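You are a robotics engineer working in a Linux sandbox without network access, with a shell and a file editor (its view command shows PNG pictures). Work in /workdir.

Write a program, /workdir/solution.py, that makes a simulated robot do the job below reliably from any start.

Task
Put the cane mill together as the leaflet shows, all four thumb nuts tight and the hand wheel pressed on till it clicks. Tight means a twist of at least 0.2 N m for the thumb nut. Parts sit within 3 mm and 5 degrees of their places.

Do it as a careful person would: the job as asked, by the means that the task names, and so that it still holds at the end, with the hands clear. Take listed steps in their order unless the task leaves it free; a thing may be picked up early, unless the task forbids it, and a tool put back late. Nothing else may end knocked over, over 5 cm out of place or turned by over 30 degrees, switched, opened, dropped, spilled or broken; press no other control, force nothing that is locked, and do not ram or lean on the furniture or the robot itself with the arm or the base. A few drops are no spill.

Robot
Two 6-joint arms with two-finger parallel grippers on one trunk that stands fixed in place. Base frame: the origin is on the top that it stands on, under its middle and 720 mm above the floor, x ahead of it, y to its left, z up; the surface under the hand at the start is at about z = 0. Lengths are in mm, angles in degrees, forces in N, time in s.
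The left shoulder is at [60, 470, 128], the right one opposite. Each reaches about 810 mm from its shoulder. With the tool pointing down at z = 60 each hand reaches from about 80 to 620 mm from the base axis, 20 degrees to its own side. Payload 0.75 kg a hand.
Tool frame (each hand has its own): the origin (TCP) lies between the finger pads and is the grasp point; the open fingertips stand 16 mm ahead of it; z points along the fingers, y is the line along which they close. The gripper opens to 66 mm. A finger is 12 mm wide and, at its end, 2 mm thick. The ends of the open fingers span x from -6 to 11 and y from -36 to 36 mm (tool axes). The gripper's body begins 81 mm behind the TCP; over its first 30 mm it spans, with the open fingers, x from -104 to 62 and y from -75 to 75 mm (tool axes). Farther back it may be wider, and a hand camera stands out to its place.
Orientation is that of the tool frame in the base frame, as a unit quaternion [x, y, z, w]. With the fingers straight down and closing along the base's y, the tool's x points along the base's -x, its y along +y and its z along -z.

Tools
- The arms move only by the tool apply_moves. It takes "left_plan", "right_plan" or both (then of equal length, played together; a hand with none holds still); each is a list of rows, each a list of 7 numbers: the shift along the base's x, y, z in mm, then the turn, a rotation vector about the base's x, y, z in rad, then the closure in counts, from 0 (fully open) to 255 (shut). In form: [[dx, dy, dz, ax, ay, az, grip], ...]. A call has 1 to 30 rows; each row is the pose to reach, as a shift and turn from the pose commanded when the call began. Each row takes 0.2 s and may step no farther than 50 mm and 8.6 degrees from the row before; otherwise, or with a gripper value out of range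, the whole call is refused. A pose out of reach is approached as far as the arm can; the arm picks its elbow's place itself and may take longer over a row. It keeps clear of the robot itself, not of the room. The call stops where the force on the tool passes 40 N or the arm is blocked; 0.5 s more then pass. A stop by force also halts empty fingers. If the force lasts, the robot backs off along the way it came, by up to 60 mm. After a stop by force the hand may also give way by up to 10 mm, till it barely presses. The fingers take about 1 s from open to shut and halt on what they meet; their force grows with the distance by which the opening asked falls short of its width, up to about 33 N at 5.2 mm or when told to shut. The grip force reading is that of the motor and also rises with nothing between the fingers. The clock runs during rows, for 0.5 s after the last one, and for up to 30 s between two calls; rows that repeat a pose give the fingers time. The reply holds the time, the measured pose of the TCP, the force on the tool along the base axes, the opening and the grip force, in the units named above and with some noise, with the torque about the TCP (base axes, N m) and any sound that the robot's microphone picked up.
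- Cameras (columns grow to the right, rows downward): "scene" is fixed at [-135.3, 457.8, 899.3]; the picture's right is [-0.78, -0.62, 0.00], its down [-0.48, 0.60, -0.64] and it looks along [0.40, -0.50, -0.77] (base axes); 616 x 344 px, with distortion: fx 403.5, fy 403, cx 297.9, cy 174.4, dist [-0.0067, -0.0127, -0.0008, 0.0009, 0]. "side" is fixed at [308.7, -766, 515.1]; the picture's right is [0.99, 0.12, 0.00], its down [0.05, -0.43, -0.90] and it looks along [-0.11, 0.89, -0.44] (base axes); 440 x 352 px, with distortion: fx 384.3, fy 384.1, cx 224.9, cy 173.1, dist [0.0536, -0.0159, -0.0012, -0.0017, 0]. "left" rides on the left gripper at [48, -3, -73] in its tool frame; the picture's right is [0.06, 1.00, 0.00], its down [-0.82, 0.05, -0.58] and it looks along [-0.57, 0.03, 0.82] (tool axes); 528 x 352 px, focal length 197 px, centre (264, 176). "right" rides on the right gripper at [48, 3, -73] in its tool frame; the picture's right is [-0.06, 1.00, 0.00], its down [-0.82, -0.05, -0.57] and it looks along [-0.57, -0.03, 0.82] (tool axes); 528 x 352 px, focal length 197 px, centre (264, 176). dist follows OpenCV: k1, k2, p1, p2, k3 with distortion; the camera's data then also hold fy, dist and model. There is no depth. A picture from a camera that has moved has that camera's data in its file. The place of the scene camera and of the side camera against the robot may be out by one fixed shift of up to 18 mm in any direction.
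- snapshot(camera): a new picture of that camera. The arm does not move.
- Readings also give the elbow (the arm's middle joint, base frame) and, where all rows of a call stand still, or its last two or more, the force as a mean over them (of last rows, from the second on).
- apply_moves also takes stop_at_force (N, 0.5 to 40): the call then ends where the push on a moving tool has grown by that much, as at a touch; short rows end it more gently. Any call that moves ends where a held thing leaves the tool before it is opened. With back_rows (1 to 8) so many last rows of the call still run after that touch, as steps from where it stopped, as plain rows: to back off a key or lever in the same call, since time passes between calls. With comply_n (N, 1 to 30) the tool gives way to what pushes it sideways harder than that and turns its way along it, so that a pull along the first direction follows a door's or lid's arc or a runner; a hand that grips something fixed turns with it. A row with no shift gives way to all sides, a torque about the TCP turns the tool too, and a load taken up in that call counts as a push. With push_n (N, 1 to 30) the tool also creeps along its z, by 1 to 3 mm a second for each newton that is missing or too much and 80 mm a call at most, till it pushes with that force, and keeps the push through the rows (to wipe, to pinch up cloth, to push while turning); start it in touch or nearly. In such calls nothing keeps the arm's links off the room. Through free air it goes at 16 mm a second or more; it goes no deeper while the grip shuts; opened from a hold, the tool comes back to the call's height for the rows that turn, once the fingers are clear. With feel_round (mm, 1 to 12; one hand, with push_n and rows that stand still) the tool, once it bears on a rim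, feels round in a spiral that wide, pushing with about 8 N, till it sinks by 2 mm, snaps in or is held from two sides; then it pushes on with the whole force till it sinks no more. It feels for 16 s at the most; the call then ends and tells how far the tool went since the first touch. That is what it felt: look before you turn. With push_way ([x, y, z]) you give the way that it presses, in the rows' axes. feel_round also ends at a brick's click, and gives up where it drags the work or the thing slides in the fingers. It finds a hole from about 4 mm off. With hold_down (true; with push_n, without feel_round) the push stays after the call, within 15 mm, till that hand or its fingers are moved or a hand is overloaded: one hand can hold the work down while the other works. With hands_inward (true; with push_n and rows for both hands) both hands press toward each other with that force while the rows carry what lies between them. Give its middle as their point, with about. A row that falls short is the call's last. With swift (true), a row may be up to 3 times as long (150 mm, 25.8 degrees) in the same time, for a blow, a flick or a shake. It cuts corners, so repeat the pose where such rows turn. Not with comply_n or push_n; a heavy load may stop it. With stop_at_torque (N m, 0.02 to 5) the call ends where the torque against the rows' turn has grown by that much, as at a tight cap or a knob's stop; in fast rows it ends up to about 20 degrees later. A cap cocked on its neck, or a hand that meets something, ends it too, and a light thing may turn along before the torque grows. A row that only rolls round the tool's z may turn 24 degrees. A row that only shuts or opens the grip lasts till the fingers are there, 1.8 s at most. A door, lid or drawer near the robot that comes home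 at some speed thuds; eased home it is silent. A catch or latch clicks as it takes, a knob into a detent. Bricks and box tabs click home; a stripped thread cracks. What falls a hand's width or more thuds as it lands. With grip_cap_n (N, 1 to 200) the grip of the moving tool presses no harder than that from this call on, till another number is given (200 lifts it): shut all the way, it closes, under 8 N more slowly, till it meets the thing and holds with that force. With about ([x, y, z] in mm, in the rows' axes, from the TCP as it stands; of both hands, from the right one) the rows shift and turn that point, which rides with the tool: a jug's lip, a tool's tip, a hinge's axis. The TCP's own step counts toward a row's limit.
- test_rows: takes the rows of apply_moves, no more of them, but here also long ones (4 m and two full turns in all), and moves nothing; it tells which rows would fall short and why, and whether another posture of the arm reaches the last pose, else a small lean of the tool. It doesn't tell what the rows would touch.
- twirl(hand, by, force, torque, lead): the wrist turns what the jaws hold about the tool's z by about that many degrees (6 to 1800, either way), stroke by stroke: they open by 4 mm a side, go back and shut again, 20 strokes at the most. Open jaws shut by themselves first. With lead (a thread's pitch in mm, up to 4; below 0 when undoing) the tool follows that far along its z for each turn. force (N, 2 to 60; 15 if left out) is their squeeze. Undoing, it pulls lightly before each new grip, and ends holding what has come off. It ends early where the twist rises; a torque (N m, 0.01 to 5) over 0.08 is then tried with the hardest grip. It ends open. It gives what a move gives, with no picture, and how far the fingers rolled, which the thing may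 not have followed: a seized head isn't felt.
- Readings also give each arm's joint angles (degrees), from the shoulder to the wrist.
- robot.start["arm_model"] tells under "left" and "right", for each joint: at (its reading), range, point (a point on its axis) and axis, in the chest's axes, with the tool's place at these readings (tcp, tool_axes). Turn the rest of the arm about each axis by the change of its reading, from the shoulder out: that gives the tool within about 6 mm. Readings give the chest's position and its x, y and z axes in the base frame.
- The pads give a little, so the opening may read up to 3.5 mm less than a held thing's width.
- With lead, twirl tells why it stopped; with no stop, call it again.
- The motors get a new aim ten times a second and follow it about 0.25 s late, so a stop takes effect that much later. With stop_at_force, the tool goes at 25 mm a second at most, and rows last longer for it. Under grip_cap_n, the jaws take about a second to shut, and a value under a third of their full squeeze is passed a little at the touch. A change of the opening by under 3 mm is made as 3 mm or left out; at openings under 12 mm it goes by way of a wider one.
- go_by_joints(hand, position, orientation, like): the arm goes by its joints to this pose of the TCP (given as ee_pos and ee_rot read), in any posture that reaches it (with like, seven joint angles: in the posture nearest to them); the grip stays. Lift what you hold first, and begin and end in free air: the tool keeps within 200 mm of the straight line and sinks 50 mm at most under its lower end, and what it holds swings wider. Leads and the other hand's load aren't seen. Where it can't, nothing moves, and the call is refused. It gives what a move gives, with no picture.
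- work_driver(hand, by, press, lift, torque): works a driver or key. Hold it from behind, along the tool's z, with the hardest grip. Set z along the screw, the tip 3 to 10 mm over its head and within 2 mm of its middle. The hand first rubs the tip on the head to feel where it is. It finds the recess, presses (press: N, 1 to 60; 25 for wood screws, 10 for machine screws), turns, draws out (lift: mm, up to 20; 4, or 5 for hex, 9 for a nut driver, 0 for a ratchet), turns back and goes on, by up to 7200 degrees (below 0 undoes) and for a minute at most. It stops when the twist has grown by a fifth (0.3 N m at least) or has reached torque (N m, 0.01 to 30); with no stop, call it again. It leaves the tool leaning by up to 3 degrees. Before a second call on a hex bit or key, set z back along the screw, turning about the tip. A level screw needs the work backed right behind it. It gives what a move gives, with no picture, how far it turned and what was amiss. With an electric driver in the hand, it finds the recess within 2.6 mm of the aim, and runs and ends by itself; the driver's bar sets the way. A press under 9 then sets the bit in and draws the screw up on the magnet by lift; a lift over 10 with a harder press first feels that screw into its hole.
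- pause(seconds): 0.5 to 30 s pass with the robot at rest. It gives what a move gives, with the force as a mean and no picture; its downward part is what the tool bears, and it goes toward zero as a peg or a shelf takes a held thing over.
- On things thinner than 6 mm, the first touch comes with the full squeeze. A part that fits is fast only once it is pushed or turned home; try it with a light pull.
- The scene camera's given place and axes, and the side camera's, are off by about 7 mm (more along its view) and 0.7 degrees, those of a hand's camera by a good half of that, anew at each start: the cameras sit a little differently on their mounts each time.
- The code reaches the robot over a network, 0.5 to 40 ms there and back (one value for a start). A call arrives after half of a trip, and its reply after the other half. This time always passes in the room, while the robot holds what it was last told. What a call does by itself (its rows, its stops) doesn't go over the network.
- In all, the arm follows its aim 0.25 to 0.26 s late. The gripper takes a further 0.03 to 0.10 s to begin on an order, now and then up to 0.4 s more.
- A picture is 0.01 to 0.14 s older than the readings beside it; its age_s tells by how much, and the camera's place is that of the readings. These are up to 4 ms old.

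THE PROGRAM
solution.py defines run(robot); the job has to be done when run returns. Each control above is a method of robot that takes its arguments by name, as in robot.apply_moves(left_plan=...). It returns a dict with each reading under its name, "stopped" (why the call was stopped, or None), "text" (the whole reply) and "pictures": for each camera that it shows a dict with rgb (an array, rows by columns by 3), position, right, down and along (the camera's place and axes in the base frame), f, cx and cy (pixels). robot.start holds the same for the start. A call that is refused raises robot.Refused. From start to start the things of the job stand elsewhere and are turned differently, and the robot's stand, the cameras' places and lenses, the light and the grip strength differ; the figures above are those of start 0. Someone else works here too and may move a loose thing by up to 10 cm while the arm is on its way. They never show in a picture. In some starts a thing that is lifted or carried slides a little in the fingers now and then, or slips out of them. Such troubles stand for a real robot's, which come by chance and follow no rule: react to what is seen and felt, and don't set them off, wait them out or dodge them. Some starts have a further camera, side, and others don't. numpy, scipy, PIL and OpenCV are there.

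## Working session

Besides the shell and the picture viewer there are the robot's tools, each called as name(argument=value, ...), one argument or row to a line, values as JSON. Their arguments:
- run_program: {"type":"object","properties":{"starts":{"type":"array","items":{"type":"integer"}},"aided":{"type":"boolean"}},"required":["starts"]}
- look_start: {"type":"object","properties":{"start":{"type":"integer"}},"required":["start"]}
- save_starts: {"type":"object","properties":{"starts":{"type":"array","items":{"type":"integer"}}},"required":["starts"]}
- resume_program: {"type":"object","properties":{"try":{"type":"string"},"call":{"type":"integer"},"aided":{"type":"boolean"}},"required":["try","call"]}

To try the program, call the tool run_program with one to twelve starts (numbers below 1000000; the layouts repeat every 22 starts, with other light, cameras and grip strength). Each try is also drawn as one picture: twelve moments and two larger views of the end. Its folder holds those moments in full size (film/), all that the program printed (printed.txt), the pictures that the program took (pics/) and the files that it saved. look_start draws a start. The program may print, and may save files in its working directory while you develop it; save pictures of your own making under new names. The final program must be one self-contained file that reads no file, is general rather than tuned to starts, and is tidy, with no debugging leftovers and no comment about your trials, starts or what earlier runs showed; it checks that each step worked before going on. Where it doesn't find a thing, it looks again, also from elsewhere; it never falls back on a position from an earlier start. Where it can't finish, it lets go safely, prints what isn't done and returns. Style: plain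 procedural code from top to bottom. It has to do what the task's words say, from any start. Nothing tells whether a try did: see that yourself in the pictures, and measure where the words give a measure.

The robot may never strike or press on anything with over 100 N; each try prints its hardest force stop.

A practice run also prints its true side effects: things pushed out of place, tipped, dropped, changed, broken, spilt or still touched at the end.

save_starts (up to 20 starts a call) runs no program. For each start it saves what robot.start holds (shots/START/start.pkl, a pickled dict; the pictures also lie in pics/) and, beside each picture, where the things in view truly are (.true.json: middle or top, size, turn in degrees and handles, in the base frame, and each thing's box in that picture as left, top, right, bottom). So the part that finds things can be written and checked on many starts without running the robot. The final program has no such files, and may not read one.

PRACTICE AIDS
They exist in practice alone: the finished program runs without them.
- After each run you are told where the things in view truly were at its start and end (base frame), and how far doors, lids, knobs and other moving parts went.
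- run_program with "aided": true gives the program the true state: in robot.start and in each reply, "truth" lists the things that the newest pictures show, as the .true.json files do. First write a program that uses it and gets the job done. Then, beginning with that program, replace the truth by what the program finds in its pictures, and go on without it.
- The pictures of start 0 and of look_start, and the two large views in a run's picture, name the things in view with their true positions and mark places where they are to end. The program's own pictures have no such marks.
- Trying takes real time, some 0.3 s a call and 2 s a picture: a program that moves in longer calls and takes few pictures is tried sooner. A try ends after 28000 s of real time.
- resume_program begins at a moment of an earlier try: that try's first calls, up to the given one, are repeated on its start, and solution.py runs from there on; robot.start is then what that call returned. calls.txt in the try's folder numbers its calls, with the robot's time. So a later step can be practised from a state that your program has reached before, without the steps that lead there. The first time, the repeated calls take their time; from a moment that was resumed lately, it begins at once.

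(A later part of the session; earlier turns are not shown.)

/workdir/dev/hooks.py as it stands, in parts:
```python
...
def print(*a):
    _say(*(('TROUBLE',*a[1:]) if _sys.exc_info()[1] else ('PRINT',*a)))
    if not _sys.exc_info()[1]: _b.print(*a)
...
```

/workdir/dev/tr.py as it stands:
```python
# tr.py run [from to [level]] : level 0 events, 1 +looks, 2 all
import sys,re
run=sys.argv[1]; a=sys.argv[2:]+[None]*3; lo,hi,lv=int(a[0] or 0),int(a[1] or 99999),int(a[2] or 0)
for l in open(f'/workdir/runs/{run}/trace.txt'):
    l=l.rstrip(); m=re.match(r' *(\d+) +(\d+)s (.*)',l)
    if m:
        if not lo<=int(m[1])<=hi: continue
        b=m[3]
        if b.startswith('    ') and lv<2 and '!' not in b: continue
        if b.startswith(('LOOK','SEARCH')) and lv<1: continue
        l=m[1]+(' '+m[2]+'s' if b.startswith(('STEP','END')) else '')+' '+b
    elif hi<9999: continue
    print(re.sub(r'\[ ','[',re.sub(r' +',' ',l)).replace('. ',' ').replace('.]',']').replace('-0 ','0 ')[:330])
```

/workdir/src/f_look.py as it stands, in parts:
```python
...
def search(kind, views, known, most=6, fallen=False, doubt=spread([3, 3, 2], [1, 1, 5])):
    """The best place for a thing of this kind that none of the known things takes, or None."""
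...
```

```bash
cd /workdir; python3 dev/tr.py 049_start89 0 1200 0 | grep -E "LET_GO|TROUBLE|!" | sed -E 's/ t\[[^]]*\]//' | cut -c1-190 | head -40
```

```text
63 l 3 [-5.1 3.6 -36.4] F [-1 1 2] w 2.2 stop_at=16 pa[-0.6 -1.6 65.3] y-0.3 ! row 3 (left hand): TOUCH
87 l 1 [-3.8 -2.9 -19.7] F [1 -4 4] w 2.2 stop_at=16 pa[0.8 1.4 31.9] y0.2 ! row 1 (left hand): TOUCH
141 l 1 [-3.9 6.6 5.4] F [2 -3 0] w 2.2 stop_at=16 pa[2.5 -1.8 23.6] y-0.1 ! row 1 (left hand): TOUCH
143 l 1 [-4 4.9 5.7] F [1 -3 -2] w 2.2 stop_at=16 pa[2.8 -2.4 22.5] y-0.5 ! row 1 (left hand): TOUCH
165 LET_GO 8.3s pan True [-0.9 0.3 19.5] y-0.1 frame [254.2 1.9 11.4]
185 l 3 [-1.6 5.8 -19.8] F [-5 12 -10] w 37.4 stop_at=16 sh[-1.3 0.4 176.5] ax[-0.3 57.3 0.6] ! row 2 (left hand): TOUCH
202 LET_GO 5.4s short roller True [0 1.4 75.1] ax[-0.3 57.3 -0.2] frame [252.7 4.4 11.8]
225 l 3 [4.9 3.4 -25.2] F [-3 10 -6] w 15.6 stop_at=16 bl[-0.4 -39.4 136.6] y-0.3 ! row 3 (left hand): TOUCH
237 LET_GO 5.9s block True [0.1 -40 76.8] y-0.2 frame [252.5 4.9 11.8]
268 LET_GO 6.3s block True [0.2 40.3 76.8] y0.2 frame [252.7 5 11.6]
286 l 3 [-0.8 4.1 -35.9] F [-6 12 -10] w 37.4 stop_at=16 lo[-1 1.4 184.5] ax[0 57.3 0.1] ! row 1 (left hand): TOUCH
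300 LET_GO 4.7s long roller True [-0.1 -0.1 117.2] ax[0.1 57.3 0.2] frame [252.7 4.8 11.9]
327 LET_GO 4.4s saddle True [-19.6 -175.8 0.3] y-86.6 frame [252.7 4.9 12 ]
348 l 30 [19.3 172.8 271.8] F [2 -5 -2] w 15.6 sa[-16.5 -14 331.5] y14.5 ! left hand out of reach, approached as far as the arm can: row 30 (row 30: the arm is stretched; short by 7.0 mm and
348 TROUBLE a pose is out of reach
367 LET_GO 3.7s saddle True [-0.3 40 117.7] y0.2 frame [252.7 4.9 11.8]
400 LET_GO 4.8s saddle True [0.4 -40.1 117.7] y0.6 frame [252.9 5.1 11.6]
430 LET_GO 6.3s cover True [-0.4 -1.3 141.9] y-0.1 frame [252.7 5 11.7]
464 LET_GO 3.3s nut True [26.9 40 153.6] ax[-0.5 1.5 57.3] frame [252.3 4.9 11.8]
570 r 1 [1.2 8.4 16.6] F [1 0 -3] w 46.1 [113.5 -42.1 49.2] ! right hand out of reach, approached as far as the arm can: row 1 (row 1: the arm would meet the robot's body; short by 3.0 mm an
570 TROUBLE a pose is out of reach
601 LET_GO 3.3s nut True [-26.7 -40.4 153.8] ax[1.1 1 57.3] frame [252.7 5.2 11.9]
726 LET_GO 3.2s nut True [26.5 -40.6 154.1] ax[-1.2 0.2 57.3] frame [252.5 5.5 11.9]
859 LET_GO 3.1s nut True [-27.1 40.2 154.1] ax[0.3 -0.5 57.3] frame [252.6 5 12 ]
1120 l 1 [-1.1 -1 0.4] F [-1 22 1] w 0.0 wh[-0.6 -63.5 116.8] ax[0.3 -57.3 0.2] ! heard: snap
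1120 r 1 [-0.8 0.8 0.8] F [-3 -21 0] w 25.4 wh[-0.6 -63.5 116.8] ax[0.3 -57.3 0.2] ! heard: snap
1151 LET_GO 5.9s wheel True [-0.7 -61.6 116.6] ax[0.7 -57.3 0.2] frame [253.1 6.6 11.7]
```

```bash
cd /workdir; python3 dev/tr.py 049_start89 56 166 2 | sed -E 's/LOOK l .* (pa[+-][0-9]+\*?) .*pa\[/LOOK \1 pa[/' | cut -c1-120
```

```text
56 l 1 [0.4 -1.1 2.9] F [0 1 -2] w 1.9 pa[-0.2 0.2 170.4] t[0.1 -0.1] y0.3
57 LOOK pa+62* pa[0.1 0.3 169.7] t[0.1 -0.2] y0.3
58 l 3 [-1.2 3.6 -35.8] F [4 -13 2] w 1.9 stop_at=16 pa[-2.4 1.1 139.8] t[0.1 -0.2] y-0.3
59 l 3 [5.1 1.4 -43.5] F [1 -1 2] w 1.9 stop_at=16 pa[0.2 2 106.5] t[-0.1 -0.4] y-0.1
60 l 2 [-1.7 0.5 -22 ] F [1 -2 2] w 1.9 stop_at=16 pa[-1 4.2 86.3] t[0.1 -0.5] y0.0
61 l 1 [1.8 -4.6 -2.8] F [0 2 0] w 1.9 stop_at=16 pa[0.5 0.8 81.6] t[0 -0.1] y0.0
62 LOOK pa+59* pa[0.1 1 82 ] t[0.3 0.1] y-0.1
63 l 3 [-5.1 3.6 -36.4] F [-1 1 2] w 2.2 stop_at=16 pa[-0.6 -1.6 65.3] t[-0.5 1.6] y-0.3 ! row 3 (left hand): TOUCH
64 l 1 [3.5 -0.4 -5.8] F [-3 9 5] w 1.9 push_n=5 pa[-0.3 -1 64.1] t[-0.1 0.2] y0.2
65 l 1 [-1 5.4 -8.7] F [-1 -3 11] w 2.2 push_n=5 pa[-0.6 -1.5 62.8] t[-0.1 0.2] y-0.2
66 l 1 [1.3 1.4 1.5] F [1 -8 9] w 2.2 push_n=5 pa[-0.4 -1.4 62 ] t[-0.1 0.2] y-0.2
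67 l 3 [0.1 2.2 -32.5] F [2 -9 12] w 2.2 stop_at=16 pa[-1.2 -2 35.6] t[0 0.9] y-0.2
68 l 1 [0.9 2.3 -12.1] F [0 -6 20] w 2.2 stop_at=16 pa[-1.4 -1.8 35.2] t[-0.1 1.3] y0.2
69 l 1 [2.6 -2.7 2.2] F [-4 1 14] w 2.2 push_n=5 pa[-1.3 -1.6 34.7] t[0 0.1] y-0.1
70 l 1 [2.5 5.7 2.2] F [1 -18 11] w 2.2 push_n=5 pa[-1.2 -1.6 34.6] t[-0.1 0.3] y-0.1
71 l 1 [0.5 3.3 -7.3] F [-1 -10 10] w 2.2 push_n=5 pa[-1.1 -1.8 34.6] t[0 0.4] y-0.2
72 l 1 [1.7 3.1 -0.4] F [-1 -12 8] w 2.2 push_n=5 pa[-1 -1.3 34.4] t[0.1 0.2] y0.1
73 l 1 [-1.6 2.8 0.7] F [4 -26 10] w 2.2 push_n=5 pa[-0.5 -0.2 34.4] t[0 0.1] y-0.2
74 l 1 [2.2 -3.2 -8.9] F [-3 -5 14] w 2.2 push_n=5 pa[-0.8 0.7 34 ] t[0.1 -0.6] y-0.1
75 l 1 [-0.5 4.1 6.5] F [1 -26 7] w 2.2 push_n=5 pa[-0.8 0.8 34.2] t[0 -0.2] y-0.1
76 l 1 [-3.4 -7.7 -9.2] F [-4 -2 15] w 2.2 push_n=5 pa[-0.9 1.3 34 ] t[0 -0.4] y-0.1
77 l 1 [6.1 4.6 -6.1] F [-2 -14 18] w 2.2 push_n=5 pa[-0.9 0.8 33.7] t[0.2 -0.3] y-0.4
78 l 1 [-5.2 -2.2 11.1] F [3 -20 6] w 2.2 push_n=5 pa[-0.8 1.4 33.4] t[0.2 -0.1] y-0.1
79 l 1 [3.3 -5.7 -9.1] F [-4 2 14] w 2.2 push_n=5 pa[-0.8 1.9 33 ] t[0.2 -0.8] y0.3
80 l 1 [5.2 4.9 6.3] F [-1 -18 8] w 2.2 push_n=5 pa[-0.5 1.1 33.2] t[0 0.1] y-0.2
81 l 1 [-5.1 -6.6 -8.8] F [-4 2 12] w 2.2 push_n=5 pa[-0.1 1.4 33 ] t[0 -0.2] y-0.1
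82 l 1 [6.7 -1.7 -1.2] F [-8 5 14] w 2.2 push_n=5 pa[0.1 1.6 32.3] t[0.3 -1.1] y-0.1
83 l 1 [-5.8 0.4 6 ] F [-1 -10 8] w 2.2 push_n=5 pa[1.1 1.4 32.9] t[-0.2 0.3] y0.2
84 l 1 [-1.7 -4.8 -8.5] F [-5 10 13] w 2.2 push_n=5 pa[1.3 1.4 32.7] t[-0.2 -0.2] y0.1
85 l 1 [-1.2 -2.4 -1 ] F [-6 13 12] w 2.2 push_n=5 pa[1.2 1.3 32.4] t[0 -0.7] y-0.1
86 l 1 [-0.3 3.1 6.6] F [0 -5 7] w 2.2 push_n=5 pa[0.8 1.2 32.1] t[0 0.4] y-0.1
87 l 1 [-3.8 -2.9 -19.7] F [1 -4 4] w 2.2 stop_at=16 pa[0.8 1.4 31.9] t[0 0.4] y0.2 ! row 1 (left hand): TOUCH
88 l 1 [-2.5 -3.6 -6.8] F [-3 13 6] w 2.2 push_n=5 pa[0.9 1.4 31.9] t[-0.1 0.2] y0.1
89 l 1 [-1.1 -1.5 -0.9] F [-4 15 9] w 2.2 push_n=5 pa[0.8 1.5 31.6] t[0.1 -0.5] y0.1
90 l 1 [-2.2 2.5 0.7] F [2 3 12] w 2.2 push_n=5 pa[0.8 1.4 31.5] t[0 -0.4] y-0.1
91 l 1 [1.1 -0.6 2.9] F [1 -2 7] w 2.2 push_n=5 pa[1.2 1.1 31.4] t[-0.1 0.3] y-0.1
92 l 1 [-4.6 -5.6 -8.5] F [-3 19 13] w 2.2 push_n=5 pa[1 1.6 30.9] t[0.1 -0.4] y0.3
93 l 1 [-0.7 1.2 -5.2] F [-1 8 16] w 2.2 push_n=5 pa[1 1.4 30.7] t[0 -0.4] y0.2
94 l 1 [-1.6 0.5 11.2] F [5 -1 6] w 2.2 push_n=5 pa[0.8 1 30.9] t[-0.2 0.2] y-0.1
95 l 1 [-0.6 -6.1 -8.4] F [-2 24 9] w 2.2 push_n=5 pa[0.4 1.3 30.3] t[0.1 -0.3] y0.3
96 l 1 [4.8 5.9 -6.5] F [0 9 17] w 2.2 push_n=5 pa[0.3 1 30 ] t[0.1 -0.3] y0.1
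97 l 1 [-6 -2.5 12 ] F [4 -3 4] w 2.2 push_n=5 pa[0.1 0.9 30 ] t[-0.1 0.2] y0.2
98 l 1 [1.9 -5.7 -8.5] F [-3 28 11] w 2.2 push_n=5 pa[-0.2 0.8 29.4] t[0.1 -0.5] y0.1
99 l 1 [4.5 6 6.5] F [2 3 7] w 2.2 push_n=5 pa[-0.1 0 29.2] t[0 0.1] y-0.2
100 l 1 [-5.3 -5.7 -8.6] F [-4 28 12] w 2.2 push_n=5 pa[-0.2 0.5 28.7] t[0.1 -0.1] y0.3
101 l 1 [-1.9 4.7 -12.5] F [1 14 23] w 2.2 stop_at=16 pa[0 0 28.2] t[-0.1 0.3] y-0.1
102 l 1 [1.9 -4.9 3.1] F [-3 25 12] w 2.2 push_n=5 pa[-0.2 -0.2 27.5] t[0 -0.2] y-0.1
103 l 1 [3.6 5.1 3.3] F [2 5 11] w 2.2 push_n=5 pa[-0.3 -0.3 27.2] t[0 0.1] y-0.1
104 l 1 [0.2 1.3 -9 ] F [0 12 10] w 2.2 push_n=5 pa[-0.3 -0.4 27.1] t[-0.1 0.2] y-0.1
105 l 1 [0.5 2.7 -4.4] F [-1 12 12] w 2.2 push_n=5 pa[-0.2 -0.3 26.6] t[0.1 0.2] y0.1
106 l 1 [-5.5 -0.5 -3.4] F [0 13 11] w 2.4 push_n=5 pa[-0.1 -0.3 26.3] t[0.1 0 ] y0.1
107 l 1 [6.4 -0.6 -0.2] F [-1 8 7] w 1.9 push_n=5 pa[-0.9 -1.3 22.3] t[0.2 -0.2] y0.2
108 l 1 [1.2 6.1 4.9] F [4 -8 4] w 1.9 stop_at=16 pa[-0.9 -1.4 21.4] t[0.1 0.5] y0.1
109 LOOK pa+68* pa[-0.9 -0.1 23.8] t[-0.3 -7.5] y-0.7
110 l 2 [0.8 1.4 -3.2] F [4 -10 11] w 2.2 stop_at=16 pa[-1.6 -2.3 28.8] t[-1.5 0.2] y-2.0
111 l 1 [3.2 -4 -1.9] F [-4 4 9] w 2.2 push_n=5 pa[-2.2 -1.5 27.9] t[-0.9 -0.3] y-1.3
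112 l 1 [0.6 5.4 -8.1] F [0 -8 16] w 2.2 push_n=5 pa[-2.3 -1.1 27.9] t[-0.6 -0.2] y-0.9
113 l 1 [2.7 -0.9 -0.1] F [-3 2 9] w 2.2 push_n=5 pa[-2.8 0.1 27.1] t[0.2 0 ] y0.3
114 l 1 [2.9 0.7 -3.8] F [-3 -4 14] w 2.2 push_n=5 pa[-2.8 -0.4 26.9] t[0.3 0.1] y-0.0
115 l 1 [4 -2.4 1.6] F [-5 3 8] w 2.2 push_n=5 pa[-2.8 -0.6 26.2] t[0.4 -0.2] y-0.0
116 l 1 [1.4 5.2 -1.6] F [-2 -10 13] w 2.2 push_n=5 pa[-2.5 -0.9 27 ] t[0.2 0.4] y-0.3
117 l 1 [3.9 -1.3 -9.1] F [-6 3 14] w 2.2 push_n=5 pa[-2.5 -1 26.2] t[0.3 -0.1] y-0.2
118 l 1 [0.8 5.6 -3.8] F [-1 -12 16] w 2.2 push_n=5 pa[-2.2 -0.9 26.1] t[0.3 0 ] y-0.2
119 l 1 [2.1 0.7 0.2] F [-2 -12 11] w 1.9 push_n=5 pa[-1.8 -0.7 26.4] t[0.1 0.1] y0.2
120 l 1 [1.8 2 -7.9] F [-5 -9 13] w 1.9 push_n=5 pa[-1.7 -0.8 26.4] t[0.1 0.1] y0.2
121 l 1 [2.2 1.7 2 ] F [-6 -10 8] w 1.9 push_n=5 pa[-2.6 0.1 25.9] t[0.3 -0.3] y-0.2
122 l 1 [1.8 0.5 -2.8] F [-5 -14 14] w 1.9 push_n=5 pa[-2.5 0.1 25.9] t[0.2 -0.2] y-0.3
123 l 1 [5.1 -6.1 -1.4] F [-10 2 13] w 1.9 push_n=5 pa[-1.9 0.4 25.6] t[0.1 -0.3] y0.2
124 l 1 [1.1 6.8 -10.9] F [-8 -6 21] w 2.2 stop_at=16 pa[-1.5 -0.2 25.6] t[-0.2 0.1] y-0.3
125 l 1 [3.6 -6.4 3.4] F [-13 3 14] w 2.2 push_n=5 pa[-1.3 -0.7 24.8] t[-0.1 -0.2] y-0.1
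126 l 1 [-0.4 6 -9 ] F [-8 -10 21] w 2.2 push_n=5 pa[-1.2 -1 25.1] t[-0.2 0 ] y-0.4
127 l 1 [1.3 1.1 -3.8] F [-10 -3 13] w 2.2 push_n=5 pa[-1.1 -0.6 25.1] t[-0.1 0 ] y-0.0
128 l 1 [1.1 0.7 -1.7] F [-10 -10 15] w 2.2 push_n=5 pa[-1.2 -0.2 25 ] t[0.1 0 ] y0.2
129 l 1 [2.4 0.1 4.6] F [-11 -8 6] w 2.2 push_n=5 pa[-1.7 -0.1 24.8] t[0.2 -0.2] y-0.3
130 l 1 [-1.1 -1.3 -1.8] F [-8 -12 12] w 2.2 push_n=5 pa[-1.7 0.1 24.9] t[0.2 0 ] y-0.3
131 l 1 [5.9 -5.3 -4.2] F [-14 5 13] w 2.2 push_n=5 pa[-0.3 -0.9 24.7] t[0.2 0 ] y0.4
132 l 1 [-1.7 7.3 6.2] F [-9 -16 6] w 2.2 push_n=5 pa[-0.2 -0.8 25.9] t[0 0.7] y0.3
133 l 1 [-4.2 -5.6 -8.4] F [-12 0 10] w 2.2 push_n=5 pa[-0.1 -1 25.4] t[0 0.2] y0.2
134 l 1 [4.7 9.6 -7.1] F [-12 -17 15] w 2.2 push_n=5 pa[-0.1 -1.1 25.2] t[0 0] y0.0
135 l 1 [-6.3 0.1 10.1] F [-4 -20 4] w 2.2 push_n=5 pa[2.6 3.5 25.4] t[-0.1 0.4] y0.4
136 l 1 [-5.3 -9.9 -8.3] F [-9 0 11] w 2.2 push_n=5 pa[2.2 3.1 23.2] t[-0.2 -1.3] y0.1
137 l 1 [-3.3 0.6 5.7] F [-3 -14 10] w 2.2 push_n=5 pa[2.3 3.1 24.7] t[-0.2 -0.1] y-0.2
138 l 1 [-5.4 -8.1 -8.2] F [-9 7 13] w 2.2 push_n=5 pa[2.2 2.7 23.4] t[-0.2 -0.9] y-0.1
139 l 1 [-3.7 2 -3 ] F [-2 -6 19] w 2.2 push_n=5 pa[2.4 2.9 24.3] t[-0.2 -0.4] y0.1
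140 l 1 [-2.3 -7.6 -8.1] F [-6 6 15] w 2.2 push_n=5 pa[2.5 -1.7 21.6] t[0 -0.2] y0.6
141 l 1 [-3.9 6.6 5.4] F [2 -3 0] w 2.2 stop_at=16 pa[2.5 -1.8 23.6] t[-0.4 1.1] y-0.1 ! row 1 (left hand): TOUCH
142 l 1 [-4.4 -1.2 -5.6] F [0 0 6] w 2.2 push_n=5 pa[2.7 -2.4 21.9] t[-0.4 0.1] y-0.4
143 l 1 [-4 4.9 5.7] F [1 -3 -2] w 2.2 stop_at=16 pa[2.8 -2.4 22.5] t[-0.6 0.3] y-0.5 ! row 1 (left hand): TOUCH
144 l 1 [-6.2 3.6 2.8] F [7 -18 2] w 2.2 push_n=5 pa[2.8 -2.3 22.4] t[-0.6 0.3] y-0.7
145 l 1 [-3.1 1.7 -0.3] F [10 -18 3] w 2.2 push_n=5 pa[2.7 -1.7 22.6] t[-0.6 0.3] y-0.4
146 l 1 [-2.8 1.2 -0.2] F [9 -20 4] w 2.2 push_n=5 pa[2.3 -1 22.6] t[-0.3 0.4] y0.1
147 l 1 [-3.1 1.4 -0.5] F [10 -17 7] w 2.2 push_n=5 pa[0.3 0.7 21.7] t[0 -0.1] y-0.2
148 l 1 [-0.5 0.1 -15.6] F [9 -14 21] w 1.9 stop_at=16 pa[0 1 21.7] t[0 -0.1] y-0.2
149 l 1 [0.7 -3.2 -0.3] F [8 -8 21] w 1.9 stop_at=16 pa[-0.1 1 21.7] t[0 -0.1] y-0.2
150 l 1 [1 -3.7 0.2] F [6 -5 25] w 2.2 stop_at=16 pa[-0.1 0.7 21.4] t[-0.2 -0.3] y-0.2
151 LOOK pa+64* pa[0.5 -1.9 20.2] t[0.3 0.4] y1.6
152 l 1 [-2.3 6.7 8.6] F [9 -17 14] w 2.2 pa[0.8 -2.4 21 ] t[0.1 0.9] y1.1
153 l 1 [-1 3.4 -2.3] F [8 -17 13] w 2.2 pa[-0.2 -1.9 20.7] t[0.1 0.7] y0.5
154 l 1 [-0.1 2.8 -5.5] F [5 -12 14] w 2.2 pa[-1.2 -1.4 20.2] t[0.1 0.3] y-0.1
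155 l 1 [6.2 -0.7 -1.4] F [2 -5 14] w 2.2 pa[-1.2 -1.4 19.6] t[0.2 -0.1] y-0.1
156 l 1 [0.9 1.9 8.1] F [6 -18 10] w 2.2 pa[-1.2 -1.5 19.5] t[0.2 -0.1] y-0.1
157 l 1 [1.1 1.4 0.3] F [9 -25 9] w 2.2 pa[-1.2 -1.4 19.8] t[0.1 0.2] y-0.0
158 l 1 [-1.5 -2.3 -2.9] F [6 -16 11] w 13.7 pa[-1.7 -1.8 19.8] t[0 0.4] y0.1
159 l 1 [0.6 -2.9 15.9] F [5 -13 1] w 14.2 [192.6 2.9 54.4]
160 l 2 [3.8 -2 18 ] F [0 -4 -6] w 14.2 [189.5 5.3 57.8]
161 l 4 [6.4 -4.6 41.5] F [0 -1 -4] w 14.2 [199.1 1.4 105.7]
162 l 3 [-5 -2.9 35 ] F [0 0 -4] w 14.2 [200 -1.2 141.1]
163 l 3 [-3.2 -1.3 40 ] F [0 -1 -3] w 14.2 [198.4 -4.3 180 ]
164 l 3 [-0.7 -0.5 31.6] F [-3 7 -5] w 14.2 [197.7 -5.1 221.2]
165 LOOK l fr+55 bo+78 nu+58 nu+77 nu+68 pa+72
165 LET_GO 8.3s pan True [-0.9 0.3 19.5] t[-1.3 -1.2] y-0.1 frame [254.2 1.9 11.4]
165 409s STEP fit short roller
166 l 1 [2.2 -0.7 0.6] F [-2 10 -3] w 57.6 [200.4 -8.4 224.2]
```

```bash
cd /workdir; cat > dev/t36.py <<'E'
# wheel centring: positions in the pull, spring at release, what vision said
import sys,re,glob,numpy as np
for pre in sys.argv[1:]:
  for d in sorted(glob.glob(f'/workdir/runs/{pre}*')):
    L=[re.sub(r' +',' ',l).replace('[ ','[') for l in open(d+'/trace.txt')]
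    for i,l in enumerate(L):
        if 'LET_GO' in l and ' wheel ' in l and 'frame' in l:
            rows=[]
            for k in L[:i][::-1]:
                m=re.match(r' *(\d+) \d+s +r (\d+) \[(.*?)\] F \[(.*?)\] w (\S+) +wh\[(.*?)\] ax\[(.*?)\]',k)
                if m: rows.append([np.array(m[j].split(),float) for j in (3,4,6,7)])
                elif rows: break
            rows=rows[::-1]
            if len(rows)<9: continue
            j=max([q for q in range(len(rows)-4) if abs(rows[q][1][1])>0 and q>=5 and rows[q][0][1]>1.8] or [5])
            pull=rows[max(j-5,0):j]
            print(d[-11:],l.split()[0],'pull y',[float(r[2][1]) for r in pull],'F',[int(r[1][1]) for r in pull],'end',rows[-2][2][1],'spring',np.round(rows[-1][2]-rows[-2][2],1),'tilt %.1f'%np.hypot(*rows[-2][3][[0,2]]),'seen',re.search(r'\[(.*?)\]',l)[1].split()[1])
E
python3 dev/t36.py 047 048 049 | cut -c1-170
```

```text
047_start55 1029 pull y [-59.3, -59.7, -59.7, -60.0, -60.0] F [2, 8, 11, 10, 8] end -60.1 spring [-3.1  0.  -0.1] tilt 0.6 seen -59.
047_start56 1024 pull y [-60.3, -60.8, -61.1, -61.2, -61.3] F [0, 4, 11, 10, 9] end -60.2 spring [-1.9  0.   2. ] tilt 0.5 seen -59.
047_start57 1103 pull y [-61.2, -62.1, -62.3, -62.4, -62.4] F [2, 4, 9, 11, 9] end -60.3 spring [-2.2  0.9 -0.5] tilt 0.4 seen -59.7
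047_start58 1147 pull y [-62.7, -63.2, -63.2, -63.3, -63.3] F [0, 7, 10, 9, 8] end -59.7 spring [-4.6  0.9  1. ] tilt 1.1 seen -60.4
047_start60 1027 pull y [-59.7, -59.8, -59.9, -60.0, -60.0] F [3, 8, 10, 11, 9] end -59.2 spring [-4.  -0.2  1.8] tilt 0.8 seen -59.2
047_start61 1071 pull y [-60.4, -60.4, -60.4, -60.5, -60.5] F [1, 10, 8, 11, 9] end -60.1 spring [-3.4  0.4  1.8] tilt 0.9 seen -60.3
047_start62 1167 pull y [-63.3, -63.4, -63.2, -63.3, -63.5] F [2, 11, 8, 10, 8] end -59.8 spring [-2.4 -0.1 -0.8] tilt 0.8 seen -60.1
047_start63 1122 pull y [-61.2, -61.9, -62.5, -62.5, -62.5] F [3, 5, 8, 8, 8] end -59.1 spring [-1.8 -0.4 -1.2] tilt 0.6 seen -58.5
047_start66 1060 pull y [-61.6, -61.8, -61.8, -61.8, -61.9] F [3, 8, 8, 12, 8] end -60.1 spring [-2.   0.1  0.9] tilt 0.5 seen -59.7
047_start67 1094 pull y [-59.4, -60.6, -61.7, -61.8, -61.8] F [0, 4, 8, 10, 7] end -60.0 spring [-2.7 -0.5  1.1] tilt 0.5 seen -59.3
048_start68 1086 pull y [-60.1, -60.9, -61.9, -61.9, -62.0] F [-1, 4, 11, 10, 11] end -60.0 spring [-1.5  0.2  1.4] tilt 8.5 seen -59.6
048_start69 1048 pull y [-62.2, -62.8, -62.8, -62.9, -63.0] F [1, 8, 11, 8, 8] end -60.2 spring [-2.2  0.6 -0.1] tilt 0.4 seen -58.2
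048_start70 1101 pull y [-63.4, -63.9, -63.9, -63.6, -63.7] F [2, 7, 8, 11, 10] end -60.3 spring [-1.6 -0.1 -0.6] tilt 0.7 seen -61.9
048_start71 1102 pull y [-59.8, -60.5, -60.6, -60.7, -60.6] F [2, 10, 12, 11, 10] end -59.9 spring [-2.8  0.3 -1.4] tilt 1.0 seen -59.2
048_start72 1062 pull y [-62.3, -62.4, -62.4, -62.4, -62.5] F [4, 9, 10, 10, 9] end -60.0 spring [-3.6  0.7  0.2] tilt 1.2 seen -60.
048_start73 1048 pull y [-61.2, -61.4, -61.5, -61.5, -61.6] F [3, 7, 11, 10, 7] end -59.2 spring [-1.6  0.   0.7] tilt 0.8 seen -58.3
048_start75 1076 pull y [-62.0, -62.2, -62.1, -62.2, -62.3] F [3, 8, 12, 9, 6] end -59.6 spring [-3.4 -0.2 -0.4] tilt 0.5 seen -58.9
048_start76 1136 pull y [-62.0, -62.0, -62.1, -62.1, -62.1] F [2, 6, 9, 10, 9] end -60.2 spring [-2.1  0.5  0.5] tilt 0.9 seen -58.7
048_start77 1135 pull y [-61.5, -62.5, -63.5, -63.6, -63.6] F [4, 6, 7, 8, 9] end -60.0 spring [-1.6 -0.3  0.8] tilt 5.5 seen -59.4
048_start78 1061 pull y [-60.6, -60.9, -61.0, -61.1, -61.1] F [2, 7, 13, 10, 8] end -59.5 spring [-1.7 -0.3  1.9] tilt 0.6 seen -58.3
048_start78 1106 pull y [-57.8, -59.3, -60.2, -60.8, -61.3] F [2, 5, 5, 6, 10] end -60.0 spring [0.4 0.1 0.2] tilt 1.0 seen -58.3
049_start79 1141 pull y [-62.3, -63.0, -63.1, -63.2, -63.2] F [2, 4, 9, 9, 9] end -59.6 spring [-2.  -0.2  1.5] tilt 1.1 seen -60.6
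049_start80 1109 pull y [-57.7, -58.4, -59.5, -60.2, -60.8] F [2, 4, 5, 4, 5] end -60.1 spring [-1.3 -1.  -1.4] tilt 1.0 seen -58.2
049_start80 1156 pull y [-56.7, -57.8, -58.4, -59.5, -60.6] F [3, 6, 4, 5, 8] end -60.1 spring [0. 0. 0.] tilt 0.5 seen -58.8
049_start82 1058 pull y [-61.0, -62.0, -62.2, -62.3, -62.3] F [4, 5, 10, 10, 11] end -59.9 spring [-1.4 -0.2  1.8] tilt 0.2 seen -62.
049_start82 1104 pull y [-62.0, -62.4, -63.1, -63.8, -64.3] F [2, 7, 6, 8, 7] end -60.2 spring [-0.1 -0.1  0.8] tilt 0.1 seen -61.3
049_start84 1100 pull y [-61.3, -61.6, -61.5, -61.5, -61.5] F [2, 4, 10, 10, 10] end -59.7 spring [-2.3  0.1 -0.1] tilt 0.7 seen -58.5
049_start85 1163 pull y [-60.7, -60.9, -60.9, -61.1, -61.2] F [2, 11, 8, 11, 8] end -60.3 spring [-2.6  0.7  0.9] tilt 1.7 seen -58.9
049_start88 1051 pull y [-60.7, -61.0, -61.1, -61.2, -61.2] F [2, 5, 12, 10, 7] end -60.1 spring [-2.   0.4  2.6] tilt 0.9 seen -61.1
049_start89 1151 pull y [-63.6, -63.7, -63.7, -63.8, -63.8] F [3, 7, 12, 8, 10] end -59.8 spring [-2.3  0.1  0.2] tilt 0.4 seen -61.6
049_start90 1071 pull y [-62.4, -62.6, -62.7, -62.7, -62.6] F [2, 10, 7, 8, 10] end -59.5 spring [-5.8  0.9  2.3] tilt 6.1 seen -56.5
049_start90 1121 pull y [-56.5, -57.1, -58.2, -59.4, -59.7] F [4, 6, 5, 7, 6] end -59.9 spring [-2.5  0.7 -1.1] tilt 0.9 seen -56.5
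049_start90 1170 pull y [-56.3, -56.7, -57.9, -59.2, -59.7] F [5, 5, 7, 6, 7] end -59.6 spring [-0.5  0.  -0.1] tilt 1.0 seen -56.2
049_start90 1217 pull y [-56.3, -57.5, -58.7, -59.3, -60.3] F [5, 4, 6, 6, 6] end -59.8 spring [-2.9  0.2 -0.4] tilt 0.7 seen -57.2
049_start90 1269 pull y [-61.1, -61.6, -62.9, -63.1, -63.4] F [5, 6, 5, 7, 8] end -60.3 spring [-0.1  0.5  1.4] tilt 1.4 seen -59.3
049_start90 1316 pull y [-56.1, -56.8, -57.4, -58.4, -62.9] F [6, 6, 5, 7, 5] end -60.3 spring [-1.6 -0.1 -0.2] tilt 1.2 seen -55.3
049_start90 1365 pull y [-55.3, -56.5, -57.2, -58.4, -59.5] F [2, 6, 5, 6, 6] end -60.3 spring [ 0.3  0.2 -0.4] tilt 1.0 seen -59.2
049_start90 1417 pull y [-60.8, -61.7, -62.0, -62.3, -62.8] F [5, 6, 7, 7, 8] end -59.4 spring [0.6 0.1 0.2] tilt 1.6 seen -60.5
049_start91 1133 pull y [-60.4, -60.5, -60.5, -60.6, -60.7] F [2, 8, 8, 8, 9] end -60.2 spring [-1.9  0.3  0.5] tilt 0.8 seen -58.8
```

```bash
cd /workdir; cat > dev/t37.py <<'E'
# forces while feeling in, and the spring of the hand at release
import sys,re,glob,numpy as np,collections
F=collections.defaultdict(list); S=collections.defaultdict(list); snag=collections.Counter()
for pre in sys.argv[1:]:
  for d in sorted(glob.glob(f'/workdir/runs/{pre}*')):
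    L=[re.sub(r' +',' ',l).replace('[ ','[') for l in open(d+'/trace.txt')]; prev=None; top=collections.defaultdict(float); cnt=collections.Counter()
    for l in L:
        m=re.match(r' *(\d+) \d+s +([lr]) (\d+) \[(.*?)\] F \[(.*?)\] w (\S+) (.*?)(\w\w)\[(.*?)\]',l)
        k=re.search(r'LOOK.* (\w\w)\[(.*?)\] (t|ax)',l)
        if k and prev: prev=(prev[0],np.array(k[2].split(),float)); continue
        if not m: prev=None; continue
        f=np.array(m[5].split(),float); p=np.array(m[9].split(),float); w=float(m[6])
        if 'push_n=5' in m[7]: top[m[8]]=max(top[m[8]],np.linalg.norm(f[[0,2]] if m[8]=='wh' else f[:2])); cnt[m[8]]+=1
        if prev and w>prev[0]+8 and m[8]!='wh': S[m[8]].append(np.linalg.norm((p-prev[1])[:2]))
        prev=(w,p)
    for k,v in top.items(): F[k].append((v,cnt[k]))
for k,v in F.items(): print(k,'side force',sorted(int(a) for a,b in v)[::-1][:14],'n',len(v),'presses',sorted(b for a,b in v)[::-1][:10])
for k,v in S.items(): print(k,'spring',np.round(sorted(v)[::-1][:10],1),'median %.1f'%np.median(v),len(v))
E
python3 dev/t37.py 045 047 048 049
```

```text
pa side force [28, 27, 24, 18, 16, 14, 12, 12, 11, 11, 11, 11, 10, 10] n 31 presses [74, 23, 14, 12, 6, 5, 5, 4, 4, 4]
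bl side force [17, 17, 17, 17, 16, 16, 16, 16, 16, 16, 15, 15, 15, 15] n 40 presses [20, 13, 12, 11, 10, 9, 9, 8, 7, 7]
lo side force [19, 17, 17, 16, 16, 14, 13, 13, 13, 12, 12, 12, 11, 11] n 20 presses [4, 3, 3, 3, 2, 2, 1, 1, 1, 1]
sa side force [19, 18, 18, 17, 17, 17, 17, 17, 17, 17, 17, 16, 16, 16] n 38 presses [21, 18, 12, 11, 10, 10, 10, 9, 9, 9]
co side force [18, 17, 17, 17, 17, 17, 17, 17, 17, 16, 16, 16, 16, 16] n 38 presses [7, 5, 4, 4, 4, 4, 4, 4, 4, 3]
nu side force [17, 16, 16, 14, 14, 14, 14, 13, 13, 13, 13, 13, 13, 13] n 38 presses [15, 14, 14, 14, 14, 14, 13, 13, 13, 13]
wh side force [12, 10, 9, 8, 8, 8, 8, 7, 7, 7, 7, 7, 7, 7] n 38 presses [12, 8, 8, 7, 6, 5, 5, 5, 5, 5]
sh side force [19, 18, 18, 17, 16, 14, 9, 8] n 8 presses [22, 2, 1, 1, 1, 1, 1, 1]
pa spring [6.4 3.9 3.4 3.2 2.9 2.8 2.5 2.3 2.2 2.2] median 1.0 40
sh spring [5.5 3.1 2.1 2.1 2.  1.9 1.7 1.7 1.7 1.7] median 1.1 40
bl spring [7.2 7.1 7.1 6.9 6.9 6.8 6.8 6.8 6.8 6.8] median 3.6 93
lo spring [3.6 2.4 2.1 2.  2.  2.  2.  1.9 1.8 1.8] median 1.0 39
sa spring [7.2 7.  4.8 4.5 4.4 4.2 4.2 3.2 3.1 2.8] median 0.9 102
co spring [4.6 2.5 2.1 1.9 1.7 1.5 1.4 1.4 1.3 1.3] median 0.8 37
nu spring [4.5 4.1 3.9 3.6 3.4 3.3 3.1 2.9 2.7 2.6] median 0.9 153
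```

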